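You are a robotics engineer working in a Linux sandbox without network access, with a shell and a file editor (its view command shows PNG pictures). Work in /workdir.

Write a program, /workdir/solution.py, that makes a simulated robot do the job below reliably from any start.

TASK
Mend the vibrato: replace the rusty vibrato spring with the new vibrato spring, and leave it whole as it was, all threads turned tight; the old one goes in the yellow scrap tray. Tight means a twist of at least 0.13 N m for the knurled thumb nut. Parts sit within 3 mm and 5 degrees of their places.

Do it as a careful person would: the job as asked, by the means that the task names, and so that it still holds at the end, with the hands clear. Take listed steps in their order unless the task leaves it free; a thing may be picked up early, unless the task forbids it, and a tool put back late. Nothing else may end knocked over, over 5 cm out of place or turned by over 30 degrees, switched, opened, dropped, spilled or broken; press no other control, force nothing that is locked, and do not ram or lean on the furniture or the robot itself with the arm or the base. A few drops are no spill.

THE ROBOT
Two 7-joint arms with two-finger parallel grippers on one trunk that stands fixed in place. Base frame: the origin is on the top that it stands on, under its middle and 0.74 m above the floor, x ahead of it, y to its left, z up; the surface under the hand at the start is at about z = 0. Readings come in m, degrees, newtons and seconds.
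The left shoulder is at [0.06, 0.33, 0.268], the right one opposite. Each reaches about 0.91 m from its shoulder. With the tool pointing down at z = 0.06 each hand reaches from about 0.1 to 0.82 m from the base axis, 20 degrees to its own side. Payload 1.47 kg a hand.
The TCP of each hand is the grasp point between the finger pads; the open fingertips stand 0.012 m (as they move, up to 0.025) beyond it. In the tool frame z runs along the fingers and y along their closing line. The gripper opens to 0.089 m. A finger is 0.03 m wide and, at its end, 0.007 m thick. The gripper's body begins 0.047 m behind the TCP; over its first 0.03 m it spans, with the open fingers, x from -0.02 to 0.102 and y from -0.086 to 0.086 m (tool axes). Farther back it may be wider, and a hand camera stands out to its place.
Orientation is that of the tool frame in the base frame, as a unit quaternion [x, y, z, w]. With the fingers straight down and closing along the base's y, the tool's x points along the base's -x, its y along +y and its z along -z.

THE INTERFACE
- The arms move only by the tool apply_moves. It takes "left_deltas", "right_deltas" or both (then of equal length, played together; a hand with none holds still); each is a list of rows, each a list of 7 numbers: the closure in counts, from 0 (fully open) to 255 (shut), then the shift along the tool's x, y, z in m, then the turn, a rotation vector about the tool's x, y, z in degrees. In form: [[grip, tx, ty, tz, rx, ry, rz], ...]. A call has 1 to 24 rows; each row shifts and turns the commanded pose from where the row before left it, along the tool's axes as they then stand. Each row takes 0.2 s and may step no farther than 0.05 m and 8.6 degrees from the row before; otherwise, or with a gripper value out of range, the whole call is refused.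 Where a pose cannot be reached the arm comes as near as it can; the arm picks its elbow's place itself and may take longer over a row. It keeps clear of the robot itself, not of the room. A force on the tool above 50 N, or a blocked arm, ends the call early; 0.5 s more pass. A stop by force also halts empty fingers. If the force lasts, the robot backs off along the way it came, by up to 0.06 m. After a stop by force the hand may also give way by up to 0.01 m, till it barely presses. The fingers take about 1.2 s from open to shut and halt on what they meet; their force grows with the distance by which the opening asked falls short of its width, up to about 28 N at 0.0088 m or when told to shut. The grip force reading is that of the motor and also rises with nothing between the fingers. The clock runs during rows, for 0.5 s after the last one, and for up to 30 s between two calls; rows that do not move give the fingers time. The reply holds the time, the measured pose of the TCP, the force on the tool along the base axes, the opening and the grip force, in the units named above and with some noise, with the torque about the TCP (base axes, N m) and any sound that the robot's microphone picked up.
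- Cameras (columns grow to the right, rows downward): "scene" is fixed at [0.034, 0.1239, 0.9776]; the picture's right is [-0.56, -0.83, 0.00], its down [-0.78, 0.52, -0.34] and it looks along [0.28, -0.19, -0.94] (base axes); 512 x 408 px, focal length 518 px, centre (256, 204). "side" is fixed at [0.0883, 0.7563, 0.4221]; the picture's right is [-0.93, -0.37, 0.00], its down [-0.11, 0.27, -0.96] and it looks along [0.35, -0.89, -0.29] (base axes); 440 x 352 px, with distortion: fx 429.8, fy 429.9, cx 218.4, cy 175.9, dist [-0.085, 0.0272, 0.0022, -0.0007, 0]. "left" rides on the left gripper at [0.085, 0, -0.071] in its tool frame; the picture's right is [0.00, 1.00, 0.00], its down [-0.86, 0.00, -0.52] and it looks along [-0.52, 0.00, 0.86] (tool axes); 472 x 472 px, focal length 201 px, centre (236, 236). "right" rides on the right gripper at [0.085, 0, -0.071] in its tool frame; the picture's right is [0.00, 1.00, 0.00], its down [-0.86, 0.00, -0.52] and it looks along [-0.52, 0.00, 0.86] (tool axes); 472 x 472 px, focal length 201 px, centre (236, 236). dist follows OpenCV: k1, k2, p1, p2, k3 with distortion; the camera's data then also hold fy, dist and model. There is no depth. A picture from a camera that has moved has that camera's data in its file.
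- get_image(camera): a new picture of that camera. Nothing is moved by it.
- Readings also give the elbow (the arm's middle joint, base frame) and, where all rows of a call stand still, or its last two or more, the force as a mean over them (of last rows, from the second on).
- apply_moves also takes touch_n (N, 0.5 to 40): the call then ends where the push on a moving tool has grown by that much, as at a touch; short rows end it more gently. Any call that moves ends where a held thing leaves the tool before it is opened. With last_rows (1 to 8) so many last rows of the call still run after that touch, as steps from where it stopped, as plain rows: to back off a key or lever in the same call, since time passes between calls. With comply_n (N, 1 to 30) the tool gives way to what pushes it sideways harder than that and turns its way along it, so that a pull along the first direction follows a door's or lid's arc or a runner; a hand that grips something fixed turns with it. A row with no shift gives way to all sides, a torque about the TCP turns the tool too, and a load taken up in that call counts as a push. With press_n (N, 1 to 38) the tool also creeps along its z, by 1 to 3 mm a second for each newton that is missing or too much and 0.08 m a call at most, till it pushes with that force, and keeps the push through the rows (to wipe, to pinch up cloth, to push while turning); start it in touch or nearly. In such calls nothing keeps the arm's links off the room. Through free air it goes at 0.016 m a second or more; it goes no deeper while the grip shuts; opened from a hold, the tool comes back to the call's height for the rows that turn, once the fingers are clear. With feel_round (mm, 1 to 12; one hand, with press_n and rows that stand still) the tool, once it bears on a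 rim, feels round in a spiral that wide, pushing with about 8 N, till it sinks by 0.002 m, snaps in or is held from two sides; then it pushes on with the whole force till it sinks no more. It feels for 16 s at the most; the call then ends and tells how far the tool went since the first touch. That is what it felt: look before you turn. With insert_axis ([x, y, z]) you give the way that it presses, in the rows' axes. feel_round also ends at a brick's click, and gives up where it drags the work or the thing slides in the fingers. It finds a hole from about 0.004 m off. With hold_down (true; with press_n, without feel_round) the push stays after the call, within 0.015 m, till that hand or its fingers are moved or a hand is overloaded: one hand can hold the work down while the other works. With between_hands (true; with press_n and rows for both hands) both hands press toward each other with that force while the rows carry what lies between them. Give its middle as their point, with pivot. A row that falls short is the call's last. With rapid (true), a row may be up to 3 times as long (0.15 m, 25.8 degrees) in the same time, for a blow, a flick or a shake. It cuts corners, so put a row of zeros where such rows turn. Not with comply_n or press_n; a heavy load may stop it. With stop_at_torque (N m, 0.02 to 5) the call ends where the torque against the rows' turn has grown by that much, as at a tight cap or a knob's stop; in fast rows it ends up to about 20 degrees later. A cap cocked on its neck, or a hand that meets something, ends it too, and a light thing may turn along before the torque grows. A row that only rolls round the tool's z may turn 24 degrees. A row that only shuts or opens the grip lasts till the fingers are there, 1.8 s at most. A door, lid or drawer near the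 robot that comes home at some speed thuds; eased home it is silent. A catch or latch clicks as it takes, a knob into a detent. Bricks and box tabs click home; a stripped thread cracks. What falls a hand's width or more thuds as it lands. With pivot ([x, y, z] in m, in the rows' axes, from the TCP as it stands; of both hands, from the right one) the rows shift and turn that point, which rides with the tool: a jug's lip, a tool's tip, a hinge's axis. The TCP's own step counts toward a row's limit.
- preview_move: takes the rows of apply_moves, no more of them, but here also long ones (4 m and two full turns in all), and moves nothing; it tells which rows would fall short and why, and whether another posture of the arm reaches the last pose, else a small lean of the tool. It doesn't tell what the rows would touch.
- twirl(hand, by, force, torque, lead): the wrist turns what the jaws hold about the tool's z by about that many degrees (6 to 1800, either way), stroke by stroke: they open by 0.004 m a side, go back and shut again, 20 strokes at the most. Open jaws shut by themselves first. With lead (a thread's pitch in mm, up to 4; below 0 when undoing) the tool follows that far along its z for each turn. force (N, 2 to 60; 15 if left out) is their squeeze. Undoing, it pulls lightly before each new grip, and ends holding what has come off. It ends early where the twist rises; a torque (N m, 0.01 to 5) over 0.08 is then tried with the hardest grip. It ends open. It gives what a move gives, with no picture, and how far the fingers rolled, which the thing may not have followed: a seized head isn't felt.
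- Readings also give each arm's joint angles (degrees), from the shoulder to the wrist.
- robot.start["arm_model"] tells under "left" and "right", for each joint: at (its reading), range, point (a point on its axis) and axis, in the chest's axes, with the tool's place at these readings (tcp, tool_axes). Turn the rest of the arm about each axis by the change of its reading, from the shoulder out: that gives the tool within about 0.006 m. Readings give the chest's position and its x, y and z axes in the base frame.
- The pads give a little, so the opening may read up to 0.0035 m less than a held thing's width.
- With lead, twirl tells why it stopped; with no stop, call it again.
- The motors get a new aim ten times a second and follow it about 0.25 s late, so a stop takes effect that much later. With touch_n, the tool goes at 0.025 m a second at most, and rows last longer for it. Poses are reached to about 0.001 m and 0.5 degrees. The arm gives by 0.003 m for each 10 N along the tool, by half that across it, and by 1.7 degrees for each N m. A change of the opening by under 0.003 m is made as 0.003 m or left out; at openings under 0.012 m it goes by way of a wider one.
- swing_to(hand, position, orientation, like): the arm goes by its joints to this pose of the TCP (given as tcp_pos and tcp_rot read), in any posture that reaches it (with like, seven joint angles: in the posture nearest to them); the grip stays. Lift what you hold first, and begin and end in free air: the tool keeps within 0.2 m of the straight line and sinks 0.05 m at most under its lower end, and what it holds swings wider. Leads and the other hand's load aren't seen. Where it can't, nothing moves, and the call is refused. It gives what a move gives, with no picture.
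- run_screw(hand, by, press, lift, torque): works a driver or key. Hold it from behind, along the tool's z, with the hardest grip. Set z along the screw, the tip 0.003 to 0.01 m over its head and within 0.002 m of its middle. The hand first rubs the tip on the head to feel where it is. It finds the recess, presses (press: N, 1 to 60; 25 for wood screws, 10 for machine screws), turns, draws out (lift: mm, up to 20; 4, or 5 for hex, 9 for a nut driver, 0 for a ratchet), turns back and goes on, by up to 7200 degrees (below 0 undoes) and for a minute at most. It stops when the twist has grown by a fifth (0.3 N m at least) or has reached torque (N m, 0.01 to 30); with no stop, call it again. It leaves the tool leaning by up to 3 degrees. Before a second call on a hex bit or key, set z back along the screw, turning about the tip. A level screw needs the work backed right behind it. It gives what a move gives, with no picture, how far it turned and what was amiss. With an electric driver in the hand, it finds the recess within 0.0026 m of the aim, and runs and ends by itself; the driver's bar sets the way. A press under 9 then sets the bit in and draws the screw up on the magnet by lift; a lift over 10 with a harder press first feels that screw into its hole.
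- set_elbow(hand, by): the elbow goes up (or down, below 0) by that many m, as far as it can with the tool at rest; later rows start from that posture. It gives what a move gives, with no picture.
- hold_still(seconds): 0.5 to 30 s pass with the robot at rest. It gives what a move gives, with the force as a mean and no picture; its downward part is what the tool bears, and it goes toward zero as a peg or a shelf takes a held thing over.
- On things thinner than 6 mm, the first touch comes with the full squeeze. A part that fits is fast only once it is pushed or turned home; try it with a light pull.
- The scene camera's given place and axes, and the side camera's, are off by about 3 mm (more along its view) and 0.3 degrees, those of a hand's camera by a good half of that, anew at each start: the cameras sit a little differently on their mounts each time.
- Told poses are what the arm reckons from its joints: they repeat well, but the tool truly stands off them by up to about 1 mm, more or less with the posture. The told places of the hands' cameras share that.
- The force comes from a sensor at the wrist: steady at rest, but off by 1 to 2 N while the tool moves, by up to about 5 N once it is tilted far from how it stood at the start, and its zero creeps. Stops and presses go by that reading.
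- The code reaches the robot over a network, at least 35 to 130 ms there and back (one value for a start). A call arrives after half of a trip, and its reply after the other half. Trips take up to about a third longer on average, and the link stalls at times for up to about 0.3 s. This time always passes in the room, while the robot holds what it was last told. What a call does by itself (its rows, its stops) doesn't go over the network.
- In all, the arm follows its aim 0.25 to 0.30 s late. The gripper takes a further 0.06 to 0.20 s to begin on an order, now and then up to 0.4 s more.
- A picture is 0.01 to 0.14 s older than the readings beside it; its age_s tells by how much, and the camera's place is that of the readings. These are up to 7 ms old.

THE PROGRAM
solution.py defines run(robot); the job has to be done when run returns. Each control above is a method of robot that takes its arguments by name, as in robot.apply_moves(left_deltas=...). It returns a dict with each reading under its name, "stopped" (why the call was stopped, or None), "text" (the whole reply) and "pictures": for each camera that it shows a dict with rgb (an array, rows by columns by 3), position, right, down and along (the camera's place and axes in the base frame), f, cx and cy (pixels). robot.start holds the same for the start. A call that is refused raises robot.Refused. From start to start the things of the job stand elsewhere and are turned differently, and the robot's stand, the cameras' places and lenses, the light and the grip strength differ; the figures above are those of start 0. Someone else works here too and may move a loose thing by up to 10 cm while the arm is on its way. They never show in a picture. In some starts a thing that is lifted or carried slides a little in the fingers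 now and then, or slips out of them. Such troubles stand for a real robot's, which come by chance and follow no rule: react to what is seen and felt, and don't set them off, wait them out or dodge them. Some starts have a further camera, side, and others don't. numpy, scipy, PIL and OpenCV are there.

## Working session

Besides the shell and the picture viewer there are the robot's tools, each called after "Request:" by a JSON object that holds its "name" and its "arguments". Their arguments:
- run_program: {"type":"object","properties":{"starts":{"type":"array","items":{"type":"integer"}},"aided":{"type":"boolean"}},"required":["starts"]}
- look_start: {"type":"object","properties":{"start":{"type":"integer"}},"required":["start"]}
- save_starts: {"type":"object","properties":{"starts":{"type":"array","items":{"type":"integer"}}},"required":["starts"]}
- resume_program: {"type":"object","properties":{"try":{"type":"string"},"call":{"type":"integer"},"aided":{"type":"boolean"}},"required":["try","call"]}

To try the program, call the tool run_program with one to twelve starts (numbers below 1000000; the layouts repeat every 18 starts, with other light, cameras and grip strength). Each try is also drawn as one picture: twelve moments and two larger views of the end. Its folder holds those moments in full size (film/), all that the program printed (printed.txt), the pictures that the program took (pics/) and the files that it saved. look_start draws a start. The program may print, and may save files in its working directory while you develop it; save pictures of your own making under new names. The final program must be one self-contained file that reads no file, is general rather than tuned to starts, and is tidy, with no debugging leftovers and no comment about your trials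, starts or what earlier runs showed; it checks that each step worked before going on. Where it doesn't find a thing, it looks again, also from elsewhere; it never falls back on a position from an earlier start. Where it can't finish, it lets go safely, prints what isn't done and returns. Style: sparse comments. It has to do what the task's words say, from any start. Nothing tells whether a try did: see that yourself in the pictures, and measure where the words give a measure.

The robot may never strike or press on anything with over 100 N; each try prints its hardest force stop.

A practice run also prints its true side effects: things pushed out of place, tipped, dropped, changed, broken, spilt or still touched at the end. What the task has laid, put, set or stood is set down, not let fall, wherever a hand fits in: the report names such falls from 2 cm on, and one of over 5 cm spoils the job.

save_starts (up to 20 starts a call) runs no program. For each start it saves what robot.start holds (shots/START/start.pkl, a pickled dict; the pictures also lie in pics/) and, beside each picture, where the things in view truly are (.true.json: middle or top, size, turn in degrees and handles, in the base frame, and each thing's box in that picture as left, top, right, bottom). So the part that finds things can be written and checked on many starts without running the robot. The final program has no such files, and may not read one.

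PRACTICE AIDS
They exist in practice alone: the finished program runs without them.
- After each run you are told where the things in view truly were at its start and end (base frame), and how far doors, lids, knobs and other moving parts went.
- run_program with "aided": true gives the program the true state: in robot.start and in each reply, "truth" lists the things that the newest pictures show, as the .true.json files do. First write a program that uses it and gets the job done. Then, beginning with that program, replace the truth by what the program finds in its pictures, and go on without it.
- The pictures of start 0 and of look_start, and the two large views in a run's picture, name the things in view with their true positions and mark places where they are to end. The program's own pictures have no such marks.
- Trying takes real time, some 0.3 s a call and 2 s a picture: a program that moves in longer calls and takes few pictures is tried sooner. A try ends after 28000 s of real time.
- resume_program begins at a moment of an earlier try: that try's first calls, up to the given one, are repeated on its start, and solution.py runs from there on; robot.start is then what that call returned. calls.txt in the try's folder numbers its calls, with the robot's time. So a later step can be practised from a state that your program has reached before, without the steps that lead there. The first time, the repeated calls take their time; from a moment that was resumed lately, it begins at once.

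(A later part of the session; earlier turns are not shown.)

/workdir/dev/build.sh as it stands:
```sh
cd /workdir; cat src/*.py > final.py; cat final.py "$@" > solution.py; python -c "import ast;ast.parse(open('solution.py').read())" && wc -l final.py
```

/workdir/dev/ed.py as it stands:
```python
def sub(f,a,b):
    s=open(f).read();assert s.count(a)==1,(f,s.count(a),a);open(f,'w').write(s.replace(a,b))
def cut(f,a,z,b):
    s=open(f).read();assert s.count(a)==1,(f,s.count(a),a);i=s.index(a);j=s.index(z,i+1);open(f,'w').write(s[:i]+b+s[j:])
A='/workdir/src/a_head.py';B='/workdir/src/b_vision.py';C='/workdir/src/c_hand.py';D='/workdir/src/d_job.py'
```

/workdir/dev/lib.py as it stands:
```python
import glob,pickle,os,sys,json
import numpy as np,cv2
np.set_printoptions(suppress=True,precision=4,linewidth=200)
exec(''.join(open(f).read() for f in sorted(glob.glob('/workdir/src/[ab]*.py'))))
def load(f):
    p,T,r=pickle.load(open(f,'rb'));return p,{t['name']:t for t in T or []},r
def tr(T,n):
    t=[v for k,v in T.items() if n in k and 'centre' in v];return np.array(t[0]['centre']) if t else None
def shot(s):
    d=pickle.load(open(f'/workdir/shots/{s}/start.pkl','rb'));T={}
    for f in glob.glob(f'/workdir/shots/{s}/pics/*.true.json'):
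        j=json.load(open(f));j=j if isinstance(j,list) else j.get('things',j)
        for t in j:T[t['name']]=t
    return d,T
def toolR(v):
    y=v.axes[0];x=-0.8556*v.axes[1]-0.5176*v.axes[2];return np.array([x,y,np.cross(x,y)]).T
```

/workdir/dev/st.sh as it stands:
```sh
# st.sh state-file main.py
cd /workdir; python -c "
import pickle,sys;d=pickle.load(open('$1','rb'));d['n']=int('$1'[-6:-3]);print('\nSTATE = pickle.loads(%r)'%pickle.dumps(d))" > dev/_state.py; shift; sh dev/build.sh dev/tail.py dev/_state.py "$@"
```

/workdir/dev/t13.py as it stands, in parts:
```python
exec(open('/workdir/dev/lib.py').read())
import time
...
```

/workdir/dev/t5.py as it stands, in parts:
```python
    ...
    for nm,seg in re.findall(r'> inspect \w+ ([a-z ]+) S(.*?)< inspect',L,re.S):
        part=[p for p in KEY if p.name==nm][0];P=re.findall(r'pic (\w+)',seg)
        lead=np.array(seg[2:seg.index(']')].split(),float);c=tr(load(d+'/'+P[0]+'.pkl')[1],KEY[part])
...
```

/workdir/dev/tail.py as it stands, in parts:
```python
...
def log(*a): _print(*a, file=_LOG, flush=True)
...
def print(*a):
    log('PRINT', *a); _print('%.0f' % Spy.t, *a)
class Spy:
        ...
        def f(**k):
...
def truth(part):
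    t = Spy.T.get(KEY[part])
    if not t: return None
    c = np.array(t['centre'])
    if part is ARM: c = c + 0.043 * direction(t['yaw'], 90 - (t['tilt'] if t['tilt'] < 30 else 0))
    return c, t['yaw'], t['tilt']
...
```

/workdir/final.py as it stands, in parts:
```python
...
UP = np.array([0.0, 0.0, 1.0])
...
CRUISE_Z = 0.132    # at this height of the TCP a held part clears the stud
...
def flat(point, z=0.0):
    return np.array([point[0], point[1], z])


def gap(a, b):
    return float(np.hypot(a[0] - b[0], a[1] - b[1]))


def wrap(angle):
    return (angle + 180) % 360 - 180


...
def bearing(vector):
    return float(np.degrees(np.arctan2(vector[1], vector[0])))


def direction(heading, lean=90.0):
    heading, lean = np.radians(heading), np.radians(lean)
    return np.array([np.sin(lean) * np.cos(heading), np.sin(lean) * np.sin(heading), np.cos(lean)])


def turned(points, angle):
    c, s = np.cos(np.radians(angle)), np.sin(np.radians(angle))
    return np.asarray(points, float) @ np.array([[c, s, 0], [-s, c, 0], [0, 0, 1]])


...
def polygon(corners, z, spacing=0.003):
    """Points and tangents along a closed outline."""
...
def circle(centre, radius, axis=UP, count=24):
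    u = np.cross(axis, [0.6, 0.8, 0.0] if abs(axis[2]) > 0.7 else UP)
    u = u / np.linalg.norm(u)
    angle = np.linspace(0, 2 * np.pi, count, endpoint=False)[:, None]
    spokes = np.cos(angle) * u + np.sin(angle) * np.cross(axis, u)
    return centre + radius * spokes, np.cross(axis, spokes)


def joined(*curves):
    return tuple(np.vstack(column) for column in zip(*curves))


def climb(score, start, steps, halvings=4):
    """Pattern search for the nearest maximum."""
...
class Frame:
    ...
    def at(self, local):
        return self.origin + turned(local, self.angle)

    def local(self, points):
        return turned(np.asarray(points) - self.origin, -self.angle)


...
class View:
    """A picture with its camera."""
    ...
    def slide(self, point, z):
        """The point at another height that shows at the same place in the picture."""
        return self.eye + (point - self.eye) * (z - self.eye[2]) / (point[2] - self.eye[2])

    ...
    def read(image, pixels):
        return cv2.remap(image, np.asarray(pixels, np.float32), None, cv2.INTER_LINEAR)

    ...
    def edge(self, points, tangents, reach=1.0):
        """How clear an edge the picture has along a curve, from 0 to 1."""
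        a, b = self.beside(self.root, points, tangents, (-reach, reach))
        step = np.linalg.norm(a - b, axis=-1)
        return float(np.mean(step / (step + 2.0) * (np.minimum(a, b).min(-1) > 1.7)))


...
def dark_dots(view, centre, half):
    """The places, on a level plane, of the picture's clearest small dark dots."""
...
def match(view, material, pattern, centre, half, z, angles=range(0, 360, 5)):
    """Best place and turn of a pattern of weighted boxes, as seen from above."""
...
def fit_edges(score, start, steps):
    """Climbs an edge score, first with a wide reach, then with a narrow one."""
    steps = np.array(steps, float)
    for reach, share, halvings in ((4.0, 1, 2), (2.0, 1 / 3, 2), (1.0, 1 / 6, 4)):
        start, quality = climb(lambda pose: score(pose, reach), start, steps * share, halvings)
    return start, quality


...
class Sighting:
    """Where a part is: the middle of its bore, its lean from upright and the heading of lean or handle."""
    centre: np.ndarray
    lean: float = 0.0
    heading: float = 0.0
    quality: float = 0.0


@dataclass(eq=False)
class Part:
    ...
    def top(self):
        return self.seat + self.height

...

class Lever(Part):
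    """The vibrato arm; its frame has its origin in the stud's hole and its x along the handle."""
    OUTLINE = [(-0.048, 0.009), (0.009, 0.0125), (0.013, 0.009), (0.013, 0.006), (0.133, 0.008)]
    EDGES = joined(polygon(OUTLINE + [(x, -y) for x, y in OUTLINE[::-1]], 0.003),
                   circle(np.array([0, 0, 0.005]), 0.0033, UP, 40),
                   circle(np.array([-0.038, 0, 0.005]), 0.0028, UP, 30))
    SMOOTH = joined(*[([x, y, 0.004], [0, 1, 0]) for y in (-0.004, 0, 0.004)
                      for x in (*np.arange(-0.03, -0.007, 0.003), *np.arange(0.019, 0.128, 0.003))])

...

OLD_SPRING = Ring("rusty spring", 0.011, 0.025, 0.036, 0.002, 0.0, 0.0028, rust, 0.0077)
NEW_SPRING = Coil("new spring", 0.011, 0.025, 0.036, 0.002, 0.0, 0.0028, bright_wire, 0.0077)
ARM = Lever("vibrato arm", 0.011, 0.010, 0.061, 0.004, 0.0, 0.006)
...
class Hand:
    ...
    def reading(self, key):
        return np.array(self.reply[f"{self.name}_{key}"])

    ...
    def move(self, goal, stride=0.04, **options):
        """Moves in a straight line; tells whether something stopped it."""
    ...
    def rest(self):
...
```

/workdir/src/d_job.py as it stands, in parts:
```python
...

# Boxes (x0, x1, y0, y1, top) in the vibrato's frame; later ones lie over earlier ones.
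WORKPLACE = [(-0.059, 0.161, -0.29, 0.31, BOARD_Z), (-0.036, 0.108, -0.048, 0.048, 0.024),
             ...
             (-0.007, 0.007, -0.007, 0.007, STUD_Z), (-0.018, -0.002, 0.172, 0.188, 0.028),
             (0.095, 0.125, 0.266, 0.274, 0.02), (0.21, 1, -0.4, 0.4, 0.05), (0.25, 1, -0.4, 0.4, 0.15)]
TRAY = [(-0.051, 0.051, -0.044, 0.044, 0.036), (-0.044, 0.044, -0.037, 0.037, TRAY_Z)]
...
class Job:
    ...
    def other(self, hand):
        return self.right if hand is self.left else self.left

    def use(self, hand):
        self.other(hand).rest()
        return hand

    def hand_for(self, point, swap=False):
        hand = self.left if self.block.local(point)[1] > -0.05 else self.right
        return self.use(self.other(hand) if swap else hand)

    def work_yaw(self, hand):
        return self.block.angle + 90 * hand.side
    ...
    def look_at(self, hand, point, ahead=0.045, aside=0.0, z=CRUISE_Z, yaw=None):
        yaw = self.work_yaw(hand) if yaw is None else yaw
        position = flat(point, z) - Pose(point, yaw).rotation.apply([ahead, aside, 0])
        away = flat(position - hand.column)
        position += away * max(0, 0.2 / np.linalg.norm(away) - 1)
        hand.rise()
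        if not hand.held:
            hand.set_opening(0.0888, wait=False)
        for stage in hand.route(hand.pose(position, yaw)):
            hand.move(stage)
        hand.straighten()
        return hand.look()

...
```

```bash
cd /workdir; for s in 39 41; do grep -B9 -A1 'PRINT.*grip missed' runs/021_start$s/log.txt | grep -v '   pic' | cut -c1-200; grep -A14 'PRINT.*grip missed' runs/021_start$s/log.txt | grep 'inspect' | cut -c1-220; echo; done; grep -B12 -A22 'PRINT.*nothing took' runs/021_start40/log.txt | grep -v '   pic' | cut -c1-200
```

```text
94    r 335.1 apply 2  [0.2176, -0.2071, 0.1313] Fz 0.2 op 0.0888 J [20, -58, 21, 174, 19, 64, -67]  
< inspect S([ 0.2354 -0.175   0.0245] lean 0 head 0.0 q 0.86) ('truth', (array([ 0.236, -0.175,  0.025]), 178.0, 0), 'err', array([-0.6,  0. , -0.5]))
> grasp right new spring S([ 0.2354 -0.175   0.0245] lean 0 head 0.0 q 0.86) 30:59
< choose P([ 0.2354 -0.175   0.0475] -90 0) 
97    r 336.8 apply 1  [0.2352, -0.1752, 0.132] Fz 0.2 op 0.0348 J [18, -47, 25, 168, 22, 57, -65]  
98    r 340.2 apply 14 {'touch_n': 3} [0.2352, -0.175, 0.0656] Fz 0.1 op 0.0348 J [19, -33, 30, 174, 26, 38, -65]  
99    r 342.8 apply 10 {'touch_n': 3.0} [0.2348, -0.1748, 0.0483] Fz 0.2 op 0.0348 J [18, -27, 31, 174, 26, 32, -65]  
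100    r 344.2 apply 1  [0.2348, -0.1748, 0.0483] Fz 0.1 op 0.0 J [19, -27, 31, 174, 26, 32, -65]  
PRINT Setback: the grip missed the new spring.
> recover 31:13
> inspect right new spring S([ 0.2354 -0.175   0.0245] lean 0 head 0.0 q 0.86) 31:16
< inspect None ('truth', (array([ 0.326, -0.151,  0.025]), 176.0, 0), 'err', None)

111    r 357.9 apply 3  [0.2933, -0.1205, 0.1316] Fz -0.6 op 0.0884 J [-103, 27, 144, 155, -20, 49, -31]  
< inspect S([ 0.3368 -0.0749  0.0245] lean 0 head 0.0 q 0.85) ('truth', (array([ 0.336, -0.076,  0.025]), 45.0, 0), 'err', array([ 0.8,  1.1, -0.5]))
> grasp right new spring S([ 0.3368 -0.0749  0.0245] lean 0 head 0.0 q 0.85) 31:23
< choose P([ 0.3368 -0.0749  0.0475] -90 0) 
114    r 359.9 apply 2  [0.337, -0.0747, 0.1319] Fz -1.0 op 0.0352 J [-95, 12, 137, 144, -12, 45, -38]  
115    r 363.3 apply 14 {'touch_n': 3} [0.3366, -0.0751, 0.0665] Fz -0.3 op 0.0352 J [-89, 0, 132, 148, 0, 32, -47]  
116    r 365.9 apply 10 {'touch_n': 3.0} [0.3366, -0.0749, 0.0478] Fz -0.4 op 0.0352 J [-89, -4, 132, 148, 7, 28, -52]  
117    r 367.3 apply 1  [0.3366, -0.0749, 0.0479] Fz -0.4 op 0.0 J [-89, -4, 132, 148, 7, 28, -52]  
PRINT Setback: the grip missed the new spring.
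> recover 31:38
> inspect right new spring S([ 0.3368 -0.0749  0.0245] lean 0 head 0.0 q 0.85) 31:41
< inspect S([ 0.2891 -0.0571  0.0245] lean 0 head 0.0 q 0.87) ('truth', (array([ 0.289, -0.058,  0.025]), 45.0, 0), 'err', array([ 0.1,  0.9, -0.5]))

73    r 297.9 apply 9 {'touch_n': 3.0} [0.1829, 0.0317, 0.0725] Fz -0.1 op 0.0335 J [-17, -11, 90, 146, 19, 35, -32]  
74    r 299.1 apply 1  [0.1829, 0.0315, 0.0715] Fz 0.1 op 0.022 J [-17, -10, 90, 146, 19, 35, -32]  
75    r 301.9 apply 11  [0.1826, 0.0317, 0.1328] Fz -0.4 op 0.022 J [3, -21, 66, 142, 26, 49, -38]  
76    r 304.2 apply 8  [0.2511, -0.275, 0.1488] Fz -0.3 op 0.022 J [3, -59, 13, 172, 12, 66, -84]  
< find_tray True (Frame(origin=array([ 0.2024, -0.2066,  0.    ]), angle=5), ([0.203, -0.205, 0.024], -90.0))
> set_down right  30:02
< choose P([ 0.2174 -0.2051  0.0515] -90 0) 
79    r 305.7 apply 2  [0.2837, -0.2184, 0.1496] Fz -0.2 op 0.022 J [5, -44, 22, 164, 18, 58, -78]  
80    r 306.6 apply 2  [0.2168, -0.2054, 0.1319] Fz 0.1 op 0.022 J [16, -60, 25, 174, 24, 65, -70]  
81    r 310.0 apply 14 {'touch_n': 3} [0.2176, -0.2052, 0.0631] Fz -0.1 op 0.022 J [24, -43, 23, 180, 24, 42, -66]  
82    r 313.6 apply 15 {'touch_n': 3.0} [0.2177, -0.2054, 0.0574] Fz -0.1 op 0.022 J [24, -41, 24, 181, 24, 40, -66]  
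PRINT Setback: nothing took the weight of the rusty spring.
> recover 30:21
83    r 318.5 apply 22 {'touch_n': 3.0} [0.2177, -0.2054, 0.0574] Fz -0.1 op 0.022 J [24, -41, 24, 181, 24, 40, -66]  
84    r 319.7 apply 1  [0.2177, -0.2054, 0.0574] Fz 0.2 op 0.034 J [24, -41, 24, 181, 24, 40, -66]  
85    r 321.1 apply 4  [0.2169, -0.2054, 0.1312] Fz -0.4 op 0.034 J [22, -57, 19, 174, 18, 63, -65]  
STATE 85
86    r 322.2 apply 3  [0.2759, -0.2027, 0.1996] Fz -0.1 op 0.0888 J [14, -45, 14, 158, 11, 67, -69]  
87    r 323.2 apply 2  [0.2409, -0.2438, 0.1995] Fz 0.1 op 0.0888 J [13, -60, 9, 164, 8, 75, -73]  
> inspect right rusty spring S([ 0.2177 -0.2094  0.02  ] lean 0 head 0.0 q 0.00) 30:38
89    r 324.2 apply 2  [0.2572, -0.2544, 0.132] Fz -0.1 op 0.0888 J [12, -51, 9, 172, 8, 59, -75]  
91    r 325.2 apply 2  [0.2283, -0.2214, 0.1318] Fz 0.2 op 0.0888 J [20, -57, 15, 174, 14, 62, -67]  
< inspect S([ 0.2183 -0.2059  0.0285] lean 0 head 0.0 q 0.77) ('truth', (array([ 0.217, -0.206,  0.029]), -90.0, 0), 'err', array([ 1.3,  0.1, -0.5]))
> grasp right rusty spring S([ 0.2183 -0.2059  0.0285] lean 0 head 0.0 q 0.77) 30:42
< choose P([ 0.2183 -0.2059  0.0515] -90 0) 
94    r 326.9 apply 1  [0.2182, -0.2056, 0.1323] Fz 0.1 op 0.0352 J [22, -57, 18, 173, 17, 63, -65]  
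95    r 330.1 apply 13 {'touch_n': 3} [0.2189, -0.2054, 0.0694] Fz 0.3 op 0.0352 J [24, -44, 21, 180, 21, 44, -64]  
96    r 334.1 apply 9 {'touch_n': 3.0} [0.219, -0.2058, 0.053] Fz 0.2 op 0.0352 J [81, -59, -64, 176, -63, 61, -11] stopped in row 9 (right hand): TOUCH; the commanded pose now lies on the row's line,
97    r 335.4 apply 1  [0.2191, -0.2058, 0.053] Fz 0.1 op 0.022 J [81, -59, -64, 176, -63, 61, -11]  
98    r 337.6 apply 8  [0.2184, -0.2058, 0.133] Fz 0.1 op 0.022 J [81, -72, -45, 171, -44, 78, -14]  
< grasp True 
```

```bash
cd /workdir && for s in 36 39 43; do grep -E 'twirl|stack_height' runs/021_start$s/log.txt | tail -5 | cut -c1-330; done; grep -B4 -A3 'PRINT.*slipped' runs/021_start{36,41,43}/log.txt -h | grep -v '   pic' | cut -c1-170
```

```text
< stack_height 0.0742 
240    l 606.7 twirl 0 {'by': 1500} [0.282, 0.0298, 0.1027] Fz 0.5 op 0.0336 J [35, -7, 17, 147, 3, 38, -149]  ['fingers rolled: 1010.0', 'strokes: 7']
241    l 668.6 twirl 0 {'by': 1500} [0.2818, 0.0306, 0.0997] Fz 0.3 op 0.0333 J [38, -6, 14, 147, 3, 38, -150]  ['fingers rolled: 900.0', 'strokes: 6']
242    l 712.3 twirl 0 {'by': 1500} [0.2815, 0.0306, 0.0995] Fz 0.2 op 0.0319 J [28, -7, 24, 147, 5, 38, -8] the twist at the wrist rose to the torque asked for ['fingers rolled: 231.0', 'strokes: 5']
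< stack_height 0.0851 
< stack_height 0.074 
212    l 562.9 twirl 0 {'by': 1500} [0.2329, -0.0197, 0.1043] Fz 0.0 op 0.032 J [40, -3, 23, 142, 2, 41, -149]  ['fingers rolled: 1020.0', 'strokes: 7']
213    l 623.1 twirl 0 {'by': 1500} [0.2321, -0.0198, 0.101] Fz -0.1 op 0.0324 J [37, -2, 26, 142, 1, 40, -148]  ['fingers rolled: 900.0', 'strokes: 6']
214    l 656.8 twirl 0 {'by': 1500} [0.2325, -0.0202, 0.0997] Fz 0.1 op 0.032 J [32, -2, 31, 142, 1, 40, 20] the twist at the wrist rose to the torque asked for ['fingers rolled: 231.0', 'strokes: 4']
< stack_height 0.0848 
< stack_height 0.0737 
201    l 541.5 twirl 0 {'by': 1500} [0.2813, 0.0795, 0.1041] Fz -0.2 op 0.032 J [46, -13, 2, 153, 0, 40, -151]  ['fingers rolled: 1010.0', 'strokes: 7']
202    l 602.0 twirl 0 {'by': 1500} [0.2816, 0.0802, 0.1015] Fz -0.4 op 0.032 J [48, -13, 0, 154, 0, 38, -161]  ['fingers rolled: 910.0', 'strokes: 6']
203    l 635.8 twirl 0 {'by': 1500} [0.2818, 0.0804, 0.1011] Fz -0.5 op 0.0328 J [27, -14, 22, 154, 8, 39, -1] the twist at the wrist rose to the torque asked for ['fingers rolled: 232.0', 'strokes: 4']
< stack_height 0.0846 
> set_down left  26:54
< choose P([0.418  0.1012 0.0384] 90 0) 
36    l 232.1 apply 24  [0.3944, 0.0885, 0.1326] Fz -0.2 op 0.0207 J [-10, -4, 46, 137, 4, 45, -15]  
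37    l 234.0 apply 5  [0.4181, 0.1012, 0.1319] Fz 0.2 op 0.0 J [-10, 0, 42, 134, 0, 46, -57] stopped in row 5 (left hand): the held thing left the tool; the commanded po
PRINT Setback: the thumb nut slipped out of the fingers.
> recover 27:12
STATE 37
38    l 235.2 apply 3  [0.4181, 0.1512, 0.2002] Fz 0.3 op 0.0699 J [-11, -14, 35, 133, 9, 58, -70]  
--
> set_down left  29:08
< choose P([0.3933 0.1846 0.0379] 90 0) 
79    l 295.7 apply 5  [0.3942, 0.1855, 0.1321] Fz -0.3 op 0.022 J [-8, -14, 32, 146, 10, 45, -74]  
80    l 300.0 apply 17 {'touch_n': 3} [0.3936, 0.1843, 0.0504] Fz 0.8 op 0.0 J [-10, 0, 33, 150, -1, 28, -65] stopped in row 17 (left hand): the held thing left the tool;
PRINT Setback: the vibrato arm slipped out of the fingers.
> recover 29:22
81    l 301.7 apply 5  [0.3938, 0.1839, 0.1322] Fz 0.2 op 0.0 J [-7, -14, 31, 146, 10, 45, -74]  
STATE 81
--
62    l 284.1 apply 8  [0.2803, 0.0793, 0.1313] Fz -0.8 op 0.022 J [21, -20, 27, 152, 12, 46, -51]  
> set_down left  29:02
< choose P([0.3902 0.2344 0.0377] 90 0) 
64    l 285.8 apply 5  [0.3904, 0.2353, 0.1324] Fz 0.0 op 0.0 J [8, -16, 7, 150, 3, 45, -76] stopped in row 5 (left hand): the held thing left the tool; the commanded pos
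PRINT Setback: the vibrato arm slipped out of the fingers.
> recover 29:07
STATE 64
65    l 287.1 apply 3  [0.3901, 0.2857, 0.2004] Fz -0.3 op 0.0716 J [5, -25, 2, 146, 1, 59, -83]  
--
175    l 448.1 apply 15 {'touch_n': 3} [0.417, 0.1559, 0.0583] Fz -0.2 op 0.034 J [19, 4, 6, 143, -1, 31, -63]  
176    l 450.7 apply 10 {'touch_n': 3.0} [0.4173, 0.1559, 0.0387] Fz -0.1 op 0.034 J [19, 7, 6, 144, -1, 28, -62]  
177    l 452.2 apply 1  [0.4172, 0.1559, 0.0387] Fz -0.2 op 0.0209 J [19, 7, 6, 144, -1, 28, -62]  
178    l 453.6 apply 10  [0.4176, 0.1556, 0.0783] Fz -0.5 op 0.0 J [19, 1, 6, 142, 0, 35, -63] stopped in row 5 (left hand): the held thing left the tool; the commanded p
PRINT Setback: the thumb nut slipped out of the fingers.
> recover 34:45
179    l 454.8 apply 3  [0.4178, 0.1555, 0.133] Fz -0.1 op 0.0 J [19, -5, 6, 140, 0, 45, -64]  
STATE 179
```

```bash
cd /workdir && cat > /tmp/c.py <<'E'
exec(open('/workdir/dev/lib.py').read())
import re
sets=[]
for d in sorted(glob.glob('runs/021_*')):
    L=open(d+'/log.txt').read()
    for seg,res in re.findall(r'> inspect \w+ vibrato arm S(.*?)< inspect (.*?)\n',L,re.S):
        P=re.findall(r'pic (\w+)',seg)
        m=re.match(r'S\(\[(.*?)\] lean (\S+) head (\S+) q (\S+)\)',res)
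        if m: sets.append(([View(load(d+'/'+n+'.pkl')[0]) for n in P[:2]],np.array(m[1].split(),float),float(m[3]))); print(d,P,res[:150])
def curves(p):
    zt,zh,w0,w1,x1,h0,h1,t0,t1,zb=p
    return joined(polygon([(t0,h0),(t1,h1),(t1,-h1),(t0,-h0)],zb),polygon([(0.014,w0),(x1,w1),(x1,-w1),(0.014,-w0)],zh),circle(np.array([0,0,zt]),0.0033,UP,40),circle(np.array([-0.038,0,zt]),0.0028,UP,30))
fits=[]
for V,c,h in sets:
    def sc(q):
        P,T=curves(q[3:]);P=flat(q[:2],0.017)+turned(P,q[2]);T=turned(T,q[2])
        return np.mean([v.edge(P,T) for v in V])
    q,s=climb(sc,[c[0],c[1],h,0.005,0.004,0.006,0.008,0.133,0.009,0.0125,-0.048,0.012,0.003],[0.0005,0.0005,0.3]+[0.001]*10)
    print((q[3:]*1e3).round(1),round(s,2))
E
python /tmp/c.py
```

```text
runs/021_start36 ['085_left', '087_left'] S([0.3942 0.1843 0.0172] lean -1 head 89.4 q 0.69) ('truth', (array([0.393, 0.186, 0.017]), -90.0, 0), 'err', array([ 1.2, -1.7,  0.2]))
runs/021_start36 ['170_left', '172_left'] S([0.3945 0.1846 0.0171] lean -0 head 89.6 q 0.69) ('truth', (array([0.393, 0.186, 0.017]), -90.0, 0), 'err', array([ 1.5, -1.4,  0.1]))
runs/021_start37 ['127_left', '129_left'] S([0.3391 0.187  0.0171] lean -1 head 89.8 q 0.68) ('truth', (array([0.339, 0.187, 0.017]), -90.0, 0), 'err', array([ 0.1, -0. ,  0.1]))
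runs/021_start39 ['140_left', '142_left'] S([0.3474 0.1326 0.0172] lean -1 head 89.2 q 0.71) ('truth', (array([0.345, 0.134, 0.017]), -90.0, 0), 'err', array([ 2.4, -1.4,  0.2]))
runs/021_start40 ['167_left', '169_left'] S([0.2903 0.1856 0.0172] lean -1 head 89.0 q 0.70) ('truth', (array([0.291, 0.185, 0.017]), -90.0, 0), 'err', array([-0.7,  0.6,  0.2]))
runs/021_start41 ['068_left', '070_left'] S([0.4298 0.2132 0.0172] lean 1 head 99.5 q 0.65) ('truth', (array([0.4307, 0.2145, 0.02  ]), -81.0, 178), 'err', array([-1. , -1.3, -2.8]))
runs/021_start41 ['150_left', '152_left'] S([0.3911 0.2328 0.0171] lean -0 head 90.9 q 0.65) ('truth', (array([0.392, 0.234, 0.021]), -90.0, 178), 'err', array([-0.9, -1.2, -3.9]))
runs/021_start42 ['136_left', '138_left'] S([0.3954 0.1851 0.0172] lean -1 head 89.3 q 0.67) ('truth', (array([0.394, 0.185, 0.017]), -90.0, 0), 'err', array([1.4, 0.1, 0.2]))
runs/021_start43 ['122_left', '124_left'] S([0.3926 0.2358 0.0171] lean -1 head 89.4 q 0.68) ('truth', (array([0.393, 0.235, 0.017]), -90.0, 0), 'err', array([-0.4,  0.8,  0.1]))
runs/021_start44 ['122_left', '124_left'] S([0.394  0.2358 0.0172] lean -1 head 89.9 q 0.73) ('truth', (array([0.392, 0.236, 0.017]), -90.0, 0), 'err', array([ 2. , -0.2,  0.2]))
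[  4.6   3.6   6.4   8.2 135.4   8.9  12.8 -48.8  13.5   4.6] 0.75
[  5.9   5.5   6.2   8.2 134.5   8.9  12.6 -48.2  13.1   6.8] 0.75
[  5.8   4.6   6.2   8.2 135.    9.   12.5 -48.8  14.    5.2] 0.74
[  5.    4.    6.1   8.2 136.    8.9  12.6 -48.5  13.5   4.5] 0.78
[  5.2   4.    6.2   8.2 134.8   8.8  13.3 -48.8  13.5   4.2] 0.76
[  7.4   2.8   6.5   8.2 136.8   9.1  12.  -48.5  13.8   5.9] 0.71
[  7.2   3.    6.5   8.2 138.1   9.   12.8 -48.5  10.8   6. ] 0.71
[  5.1   4.5   6.5   8.2 136.5   8.9  13.4 -48.6  13.4   4.6] 0.72
[  5.4   4.6   6.4   8.2 135.4   8.9  12.8 -48.2  13.1   6.1] 0.74
[  5.2   4.6   6.1   8.  135.4   8.7  12.5 -48.2  13.4   5.3] 0.78
```

```bash
cd /workdir && cat > /tmp/e.py <<'E'
exec(open('dev/ed.py').read())
cut(B,'class Lever(Part):',"OLD_SPRING = Ring",'''def lever_edges(face):
    """The arm's edges with its top (1) or its underside (-1) in view; the handle is flush with the top."""
    return joined(polygon([(-0.0485, 0.009), (0.0132, 0.0127), (0.0132, -0.0127), (-0.0485, -0.009)], 0.0042 * face),
                  polygon([(0.014, 0.0062), (0.135, 0.0082), (0.135, -0.0082), (0.014, -0.0062)], 0.0042),
                  circle(np.array([0, 0, 0.005 * face]), 0.0033, UP, 40),
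                  circle(np.array([-0.038, 0, 0.005 * face]), 0.0028, UP, 30))


class Lever(Part):
    """The vibrato arm; its frame has its origin in the stud's hole and its x along the handle."""
    EDGES = {face: lever_edges(face) for face in (1, -1)}
    SMOOTH = joined(*[([x, y, 0.004], [0, 1, 0]) for y in (-0.004, 0, 0.004)
                      for x in (*np.arange(-0.03, -0.007, 0.003), *np.arange(0.019, 0.128, 0.003))])

    def reach_down(self, seen):
        return super().reach_down(Sighting(seen.centre, seen.roll))

    def box(self, seen):
        return -0.05, 0.136, *super().box(seen)[2:]

    def slant(self, seen, yaw):
        return round(-seen.lean * np.cos(np.radians(yaw - seen.heading))) * (abs(seen.lean) > 4)

    def clarity(self, views, pose, reach):
        """How clearly the edges show at a pose (place, heading, pitch, roll) that stays above the table."""
        turn, total = Rotation.from_euler("ZYX", pose[3:], degrees=True).as_matrix().T, 0
        for view in views:
            face = 1 if (view.eye - pose[:3]) @ turn[2] > 0 else -1
            for (points, tangents), weight in ((self.EDGES[face], 1), (self.SMOOTH, -0.8)):
                total += weight * view.edge(pose[:3] + points @ turn, tangents @ turn, reach)
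        return total / len(views) + 20 * min(0, pose[2], pose[2] + 0.135 * turn[0, 2])

    def spots(self, views, centre, half, heights):
        """Poses that put the hub's two holes on dark dots of a picture, the clearest first."""
        def poses(view, hole, tail):
            for z, pitch, roll in product((0.022, 0.038, 0.054, 0.07), (-20, -10, 0, 10, 20), (0, 90, -90)):
                a, b = view.slide(hole, z), view.slide(tail, z + 0.038 * np.sin(np.radians(pitch)))
                angles = [bearing(a - b), pitch, roll]
                normal = Rotation.from_euler("ZYX", angles, degrees=True).apply(UP)
                yield np.array([*(a - 0.005 * normal * np.sign(normal @ (view.eye - a))), *angles])

        def score(pose):
            return self.clarity(views, pose, 2.0)

        fits = [climb(score, max(poses(view, *pair), key=score), [0.001, 0.001, 0.003, 1.5, 3, 0], 2)
                for view in views for pair in permutations(dark_dots(view, centre, half + 0.16), 2)
                if 0.029 < gap(*pair) < 0.058]
        for pose, quality in sorted(fits, key=lambda fit: -fit[1]):
            if quality > 0.36:
                yield Sighting(pose[:3], pose[4], pose[3], quality, pose[5])

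    def examine(self, views, guess):
        def score(pose, reach):
            return self.clarity(views, pose, reach)

        steps = np.array([0.003, 0.003, 0.003, 1.5, 2, 10])
        fits = [fit_edges(score, [*guess.centre, guess.heading, guess.lean, guess.roll + flip], steps * share)
                for flip in (0, 180) for share in (1, 0.3)]
        self.fits = fits
        pose, quality = max(fits, key=lambda fit: fit[1])
        return Sighting(pose[:3], pose[4], pose[3], quality, wrap(pose[5])) if quality > 0.44 else None


''')
sub(B,'''    quality: float = 0.0

''','''    quality: float = 0.0
    roll: float = 0.0   # of the arm, about its handle

''')
E
python /tmp/e.py; cat > dev/t14.py <<'E'
exec(open('/workdir/dev/lib.py').read())
import re,time
np.set_printoptions(precision=1)
for d in sorted(sum((glob.glob(a) for a in sys.argv[1:]),[])):
    L=open(d+'/log.txt').read()
    for seg,res in re.findall(r'> inspect \w+ vibrato arm S(.*?)< inspect (.*?)\n',L,re.S):
        P=re.findall(r'pic (\w+)',seg)
        m=re.match(r'S\(\[(.*?)\] lean (\S+) head (\S+)',res)
        if not m: continue
        V=[View(load(d+'/'+n+'.pkl')[0]) for n in P[-2:]];t=load(d+'/'+P[-1]+'.pkl')[1].get('vibrato arm',{})
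        t0=time.time();ARM.examine(V,Sighting(np.array(m[1].split(),float)+[0.001,-0.001,0.002],float(m[2]),float(m[3])))
        print(d[5:],P[0],t.get('tilt'),*['| z%.1f p%.1f r%.0f q%.3f'%(p[2]*1e3,p[4],p[5],q) for p,q in (max(ARM.fits[:2],key=lambda f:f[1]),max(ARM.fits[2:],key=lambda f:f[1]))],round(time.time()-t0,1))
E
python dev/t14.py 'runs/021_*' 'runs/020_*'
```

```text
020_start2 122_left 0 | z17.1 p-0.4 r-7 q0.713 | z18.9 p-3.7 r180 q0.697 0.4
020_start2 138_left 5 | z44.2 p-5.5 r2 q0.619 | z46.3 p-8.7 r179 q0.586 0.4
020_start2 155_left 0 | z18.4 p-0.1 r-3 q0.709 | z20.5 p-3.4 r180 q0.684 0.3
020_start2 171_left 7 | z32.9 p6.6 r2 q0.664 | z35.1 p3.3 r181 q0.629 0.4
020_start2 184_left 10 | z33.2 p9.2 r-3 q0.656 | z35.3 p6.1 r180 q0.611 0.3
020_start2 201_left 0 | z18.6 p-0.3 r-6 q0.707 | z20.7 p-3.5 r180 q0.686 0.3
020_start2 216_left 0 | z18.6 p-0.2 r-5 q0.711 | z20.7 p-3.4 r180 q0.691 0.3
020_start2 232_left 0 | z17.5 p-0.5 r-7 q0.708 | z19.8 p-3.6 r182 q0.689 0.3
020_start2 248_left 15 | z46.2 p15.0 r-4 q0.595 | z47.9 p11.6 r182 q0.529 0.4
020_start2 265_left 0 | z18.1 p-0.3 r-7 q0.704 | z19.8 p-3.5 r181 q0.685 0.4
020_start2 281_left 9 | z31.3 p8.3 r-6 q0.655 | z33.3 p5.0 r181 q0.612 0.4
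020_start2 298_left 0 | z18.3 p-0.4 r-7 q0.702 | z20.5 p-3.4 r181 q0.680 0.3
020_start2 314_left 16 | z48.8 p16.2 r-4 q0.587 | z50.0 p12.7 r177 q0.530 0.4
020_start2 331_left 0 | z17.8 p-0.2 r-10 q0.703 | z19.7 p-3.6 r181 q0.687 0.3
020_start2 347_left 16 | z48.0 p15.8 r-5 q0.583 | z49.5 p12.4 r179 q0.521 0.4
020_start2 364_left 0 | z18.1 p-0.3 r-9 q0.709 | z20.1 p-3.5 r179 q0.687 0.4
021_start36 085_left 0 | z16.8 p-0.2 r-9 q0.683 | z18.6 p-3.6 r181 q0.672 0.3
021_start36 170_left 0 | z18.2 p0.0 r-6 q0.685 | z20.2 p-3.3 r180 q0.667 0.3
021_start37 127_left 0 | z17.8 p-0.1 r-6 q0.674 | z19.7 p-3.2 r180 q0.660 0.3
021_start39 140_left 0 | z17.0 p-0.1 r-12 q0.703 | z19.1 p-3.3 r181 q0.689 0.4
021_start40 167_left 0 | z17.4 p-0.2 r-10 q0.691 | z19.0 p-3.3 r180 q0.677 0.4
021_start41 068_left 178 | z18.1 p1.2 r-3 q0.638 | z20.4 p-2.3 r181 q0.652 0.3
021_start41 150_left 178 | z18.3 p0.7 r-5 q0.643 | z20.5 p-3.0 r179 q0.659 0.4
021_start42 136_left 0 | z17.5 p-0.4 r-7 q0.668 | z19.5 p-3.6 r179 q0.655 0.3
021_start43 122_left 0 | z17.6 p-0.1 r-8 q0.679 | z19.6 p-3.3 r180 q0.667 0.3
021_start44 122_left 0 | z17.5 p-0.3 r-2 q0.722 | z19.3 p-3.8 r180 q0.701 0.3
```

```bash
cd /workdir && cat > /tmp/e.py <<'E'
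exec(open('dev/ed.py').read())
sub(D,'''        position += away * max(0, 0.2 / np.linalg.norm(away) - 1)
''','''        position += away * max(0, 0.2 / np.linalg.norm(away) - 1)
        if z == CRUISE_Z:
            position -= direction(self.block.angle) * max(0, self.block.local(position)[0] - LEAFLET_X)
''')
sub(D,"(0.21, 1, -0.4, 0.4, 0.05), (0.25, 1, -0.4, 0.4, 0.15)]","(LEAFLET_X, 1, -0.4, 0.4, 0.05), (0.25, 1, -0.4, 0.4, 0.15)]")
sub(D,"# Boxes (x0, x1","LEAFLET_X = 0.21\n# Boxes (x0, x1")
sub(D,'''        hand = self.left if self.block.local(point)[1] > -0.05 else self.right
        return self.use(self.other(hand) if swap else hand)
''','''        hand = self.left if self.block.local(point)[1] > -0.05 else self.right
        cramped = gap(point, hand.column) < 0.22
        return self.use(self.other(hand) if swap != cramped else hand)
''')
E
python /tmp/e.py
cat > dev/m1.py <<'E'
def main(job):
    h = job.left; h.closure = 0
    job.look_at(h, job.block.at([0.1, 0.15, 0]), 0.05, 0, 0.2); t = truth(ARM); log(t)
    for ahead, aside in ((0.045, -0.08), (0.045, 0.08), (0.045, -0.11), (0.045, 0.11), (0.045, -0.15), (0.045, 0.15), (0.01, -0.11), (0.01, 0.11)):
        job.look_at(h, t[0] + 0.02 * direction(t[1] + 180), ahead, aside, yaw=t[1] + 180)
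    if not PRE: return
    for x in (0.35, 0.42):
      for inward in (90, 45):
        for hand in job.hands:
            job.use(hand); hand.rest()
            yaw = hand.side * (180 - inward); p = np.array([x, 0, 0.27]); p = p + 0.02 * direction(yaw)
            hand.move(hand.pose(p, yaw)); hand.move(hand.pose(p, yaw, -90)); print(x, inward, hand.name, hand.position - p, hand.goal.tilt, hand.reading('joint angles'), hand.reading('elbow'))
    log(job.robot.start['arm_model']['left'])
PRE = 1
E
cp runs/016_start2/state_117.st /tmp/state_376.st; sh dev/st.sh /tmp/state_376.st dev/m1.py; grep -n . runs/020_start2/calls.txt | tail -3 | cut -c1-100;  grep -E '^ *376' runs/020_start2/calls.txt | cut -c1-150
```

```text
1240 final.py
449:449 846.9 s apply_moves
450:450 848.4 s set_elbow
451:451 848.5 s get_image
376 718.9 s get_image
```

Request:
{"name": "resume_program", "arguments": {"try": "020_start2", "call": 376, "aided": true}}

```text
start 2: the program ran to its end; ended at 829 s after 45 calls; force stops 0; side effects: vb base was pushed out of place; picture: runs/022_start2/film.png
truly, at the start (base frame, m): new vibrato spring middle [0.296, -0.081, 0.025], turned -116.0 degrees; vibrato arm middle [0.282, 0.123, 0.066], turned -90.0 degrees; fibre washer middle [0.282, 0.08, 0.072], turned -90.0 degrees; knurled thumb nut middle [0.282, 0.08, 0.079], turned -90.0 degrees; rusty vibrato spring middle [0.282, 0.08, 0.048], turned -90.0 degrees; scrap tray top [0.303, -0.155, 0.016], turned -90.0 degrees; vibrato leaflet middle [0.623, 0.118, 0.133], turned -91.0 degrees; yellow scrap tray middle [0.303, -0.155, 0.024], turned -90.0 degrees; vibrato tailpiece middle [0.318, 0.08, 0.048], turned -90.0 degrees; grey work board middle [0.333,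 0.09, 0.012], turned -90.0 degrees
truly, at the end (base frame, m): new vibrato spring middle [0.357, 0.187, 0.023], turned 158.0 degrees; vibrato arm middle [0.38, 0.259, 0.017], turned -83.0 degrees; fibre washer middle [0.345, 0.23, 0.014], turned -82.0 degrees; knurled thumb nut middle [0.34, 0.207, 0.018], turned 62.0 degrees; rusty vibrato spring middle [0.3, -0.152, 0.029], turned -90.0 degrees; scrap tray top [0.301, -0.154, 0.016], turned -90.0 degrees; vibrato tailpiece middle [0.337, 0.136, 0.063], turned -162.0 degrees; grey work board middle [0.331, 0.09, 0.012], turned -90.0 degrees; yellow scrap tray middle [0.301, -0.154, 0.024], turned -90.0 degrees; vibrato leaflet middle [0.623, 0.118, 0.133], turned -91.0 degrees
752 0.35 90 left [0.0006 0.     0.    ] -90 [  50.9  -14.2  -35.3  155.7   99.    74.  -146.6] [0.064  0.3729 0.5631]
763 0.35 90 right [ 0.0002 -0.0003  0.0003] -90 [-77.2  88.9  92.4 163.6   7.6   3.7 -95.1] [ 0.1762 -0.6039  0.2761]
775 0.35 45 left [ 0.0002  0.0004 -0.0006] -90 [ 87.3  15.5 -34.1 170.9   9.2 -92.    9.1] [0.095  0.211  0.5388]
785 0.35 45 right [-0.0013  0.0002 -0.0005] -90 [ -89.4   46.1  131.2  171.6 -172.5   51.3  142.3] [ 0.1011 -0.5169  0.4958]
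794 0.42 90 left [-0.0003 -0.0003 -0.0015] -90 [ 25.7  32.8 -17.6 127.2 -76.7 -94.4  22.5] [0.2479 0.2569 0.4871]
805 0.42 90 right [-0.0006  0.0013  0.0003] -90 [-154.   -32.6  162.4  127.2  -76.5  -94.5   22.8] [ 0.2472 -0.2571  0.488 ]
816 0.42 45 left [0.     0.0005 0.0006] -90 [-12.1  26.9  54.9 162.1  -4.9 -86.5 -21.7] [0.2249 0.322  0.5159]
829 0.42 45 right [ 0.0001 -0.0006 -0.0008] -90 [ -9.9  25.1  52.5 162.3  -4.6 -86.1 -19.8] [ 0.218  -0.3151  0.5199]
```

```bash
cd /workdir && grep -v '   pic' runs/022_start2/log.txt | tail -42 | cut -c1-220 | head -41; python - <<'E'
import pickle
d=pickle.load(open('/workdir/runs/016_start2/state_117.st','rb'));print(d['model']['left'].get('range'))
E
```

```text
385    l 732.1 apply 6  [0.4866, 0.2943, 0.1326] Fz 0.6 op 0.0889 J [22, 0, -17, 134, 0, 45, -78]  
387    l 734.1 apply 7  [0.2449, 0.2563, 0.1316] Fz 0.6 op 0.0889 J [24, -56, -3, 175, -3, 61, -58]  
389    l 736.2 apply 7  [0.4923, 0.299, 0.1314] Fz 0.5 op 0.0889 J [21, 1, -17, 132, 0, 46, -79]  
391    l 738.2 apply 6  [0.2723, 0.2327, 0.1317] Fz 0.7 op 0.0889 J [28, -44, -4, 169, -4, 54, -55]  
393    l 740.0 apply 6  [0.492, 0.2601, 0.1324] Fz 0.9 op 0.0889 J [25, 1, -16, 131, 0, 46, -74]  
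395    r 740.8 apply 1  [0.3002, -0.45, 0.2998] Fz -0.1 op 0.014 J [-163, 50, 151, 139, -21, 87, -31]  
396    l 741.8 apply 1  [0.4901, 0.26, 0.1702] Fz 0.5 op 0.0889 J [25, -2, -15, 129, 0, 52, -73]  
397    l 744.9 apply 8  [0.3004, 0.4499, 0.2998] Fz 0.7 op 0.0889 J [0, -45, -18, 140, -13, 83, -41]  
398    l 748.5 apply 11  [0.3508, 0.0205, 0.2697] Fz 0.6 op 0.0889 J [32, -10, 13, 120, 2, 69, -45]  
399    l 752.0 apply 11  [0.3506, 0.02, 0.27] Fz 0.6 op 0.0889 J [50, -14, -35, 155, 99, 74, -146]  
PRINT 0.35 90 left [0.0006 0.     0.    ] -90 [  50.9  -14.2  -35.3  155.7   99.    74.  -146.6] [0.064  0.3729 0.5631]
400    l 756.2 apply 18  [0.2989, 0.4496, 0.3009] Fz 0.8 op 0.0889 J [-23, -42, -2, 140, -1, 81, -54]  
401    r 759.7 apply 11  [0.35, -0.0214, 0.2708] Fz -0.2 op 0.014 J [-101, 12, 150, 121, -6, 69, -37]  
402    r 763.2 apply 11  [0.3502, -0.0203, 0.2703] Fz -0.3 op 0.014 J [-77, 88, 92, 163, 7, 3, -95]  
PRINT 0.35 90 right [ 0.0002 -0.0003  0.0003] -90 [-77.2  88.9  92.4 163.6   7.6   3.7 -95.1] [ 0.1762 -0.6039  0.2761]
403    r 768.8 apply 18  [0.2997, -0.451, 0.3013] Fz -0.4 op 0.014 J [-151, 56, 145, 138, -28, 92, -23]  
404    l 771.7 apply 11  [0.3364, 0.0133, 0.2696] Fz 0.6 op 0.0889 J [-12, -19, 53, 121, 17, 71, -10]  
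405    l 774.9 apply 11  [0.3361, 0.0145, 0.2694] Fz 0.3 op 0.0889 J [87, 15, -34, 170, 9, -92, 9]  
PRINT 0.35 45 left [ 0.0002  0.0004 -0.0006] -90 [ 87.3  15.5 -34.1 170.9   9.2 -92.    9.1] [0.095  0.211  0.5388]
406    l 779.3 apply 13  [0.2983, 0.4505, 0.3002] Fz 0.8 op 0.0889 J [74, 28, -125, 119, -156, -79, 90]  
407    r 782.0 apply 11  [0.3357, -0.0135, 0.2698] Fz -0.2 op 0.014 J [-98, 12, 150, 121, -6, 69, 9]  
408    r 785.4 apply 11  [0.3346, -0.0139, 0.2695] Fz 0.0 op 0.014 J [-89, 46, 131, 171, -172, 51, 142]  
PRINT 0.35 45 right [-0.0013  0.0002 -0.0005] -90 [ -89.4   46.1  131.2  171.6 -172.5   51.3  142.3] [ 0.1011 -0.5169  0.4958]
409    r 788.2 apply 13  [0.3084, -0.3713, 0.2946] Fz -0.1 op 0.014 J [-175, 25, 159, 128, -175, -64, 131]  ['right hand out of reach, approached as far as the arm can: row 11 (row 11: joint 1, 5 at its end (1 is at the 
410    l 791.1 apply 12  [0.4197, 0.0195, 0.2687] Fz 0.5 op 0.0889 J [74, 49, -75, 69, -132, -92, 99]  
411    l 793.9 apply 11  [0.4197, 0.0197, 0.2685] Fz 0.3 op 0.0889 J [25, 32, -17, 127, -76, -94, 22]  
PRINT 0.42 90 left [-0.0003 -0.0003 -0.0015] -90 [ 25.7  32.8 -17.6 127.2 -76.7 -94.4  22.5] [0.2479 0.2569 0.4871]
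412    l 798.1 apply 18  [0.3, 0.4504, 0.3001] Fz 0.5 op 0.0889 J [-52, -12, 21, 117, -175, -74, 116]  
413    r 801.5 apply 10  [0.4196, -0.0208, 0.2672] Fz -0.1 op 0.014 J [-118, -36, 140, 66, -157, -84, 115]  
414    r 805.1 apply 11  [0.4194, -0.0187, 0.2703] Fz -0.3 op 0.014 J [-154, -32, 162, 127, -76, -94, 22]  
PRINT 0.42 90 right [-0.0006  0.0013  0.0003] -90 [-154.   -32.6  162.4  127.2  -76.5  -94.5   22.8] [ 0.2472 -0.2571  0.488 ]
415    r 808.9 apply 18  [0.3185, -0.3835, 0.2961] Fz 0.0 op 0.014 J [-175, 20, 158, 124, -175, -67, 123]  ['right hand out of reach, approached as far as the arm can: row 16 (row 16: joint 1, 5 at its end (1 is at the '
416    l 812.0 apply 12  [0.4062, 0.0149, 0.2689] Fz 0.8 op 0.0889 J [-104, -43, 112, 71, -140, -88, 149]  
417    l 815.9 apply 11  [0.4059, 0.0146, 0.2706] Fz 0.2 op 0.0889 J [-12, 26, 54, 162, -4, -86, -21]  
PRINT 0.42 45 left [0.     0.0005 0.0006] -90 [-12.1  26.9  54.9 162.1  -4.9 -86.5 -21.7] [0.2249 0.322  0.5159]
418    l 820.8 apply 13  [0.3011, 0.4493, 0.2999] Fz 0.4 op 0.0889 J [40, -63, -39, 137, -34, 97, -14]  
419    l 822.5 set_e 0 {'by': 0.2} [0.3013, 0.4493, 0.2996] Fz 0.5 op 0.0889 J [-15, -42, -7, 140, -5, 81, -50]  ['left hand out of reach, approached as far as the arm can: row 1']
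420    r 824.6 apply 10  [0.3715, -0.1619, 0.2793] Fz -0.2 op 0.014 J [-151, 0, 176, 106, -175, -67, 160]  ['right hand out of reach, approached as far as the arm can: row 7 (row 7: joint 3, 5 at its end (1 is at the sh'
421    r 828.8 apply 11  [0.406, -0.0147, 0.2692] Fz 0.1 op 0.014 J [-9, 25, 52, 162, -4, -86, -19]  
PRINT 0.42 45 right [ 0.0001 -0.0006 -0.0008] -90 [ -9.9  25.1  52.5 162.3  -4.6 -86.1 -19.8] [ 0.218  -0.3151  0.5199]
{'at': [39.1, -17.44, -15.01, 122.13, -4.59, 74.8, -154.03], 'range': [[-175.0, 175.0], [-116.0, 118.0], [-175.0, 175.0], [-3.0, 181.0], [-175.0, 175.0], [-95.0, 178.0], [-175.0, 175.0]], 'point': [[0.06, 0.33, 0.0], [0.
[[-175.0, 175.0], [-116.0, 118.0], [-175.0, 175.0], [-3.0, 181.0], [-175.0, 175.0], [-95.0, 178.0], [-175.0, 175.0]]
```

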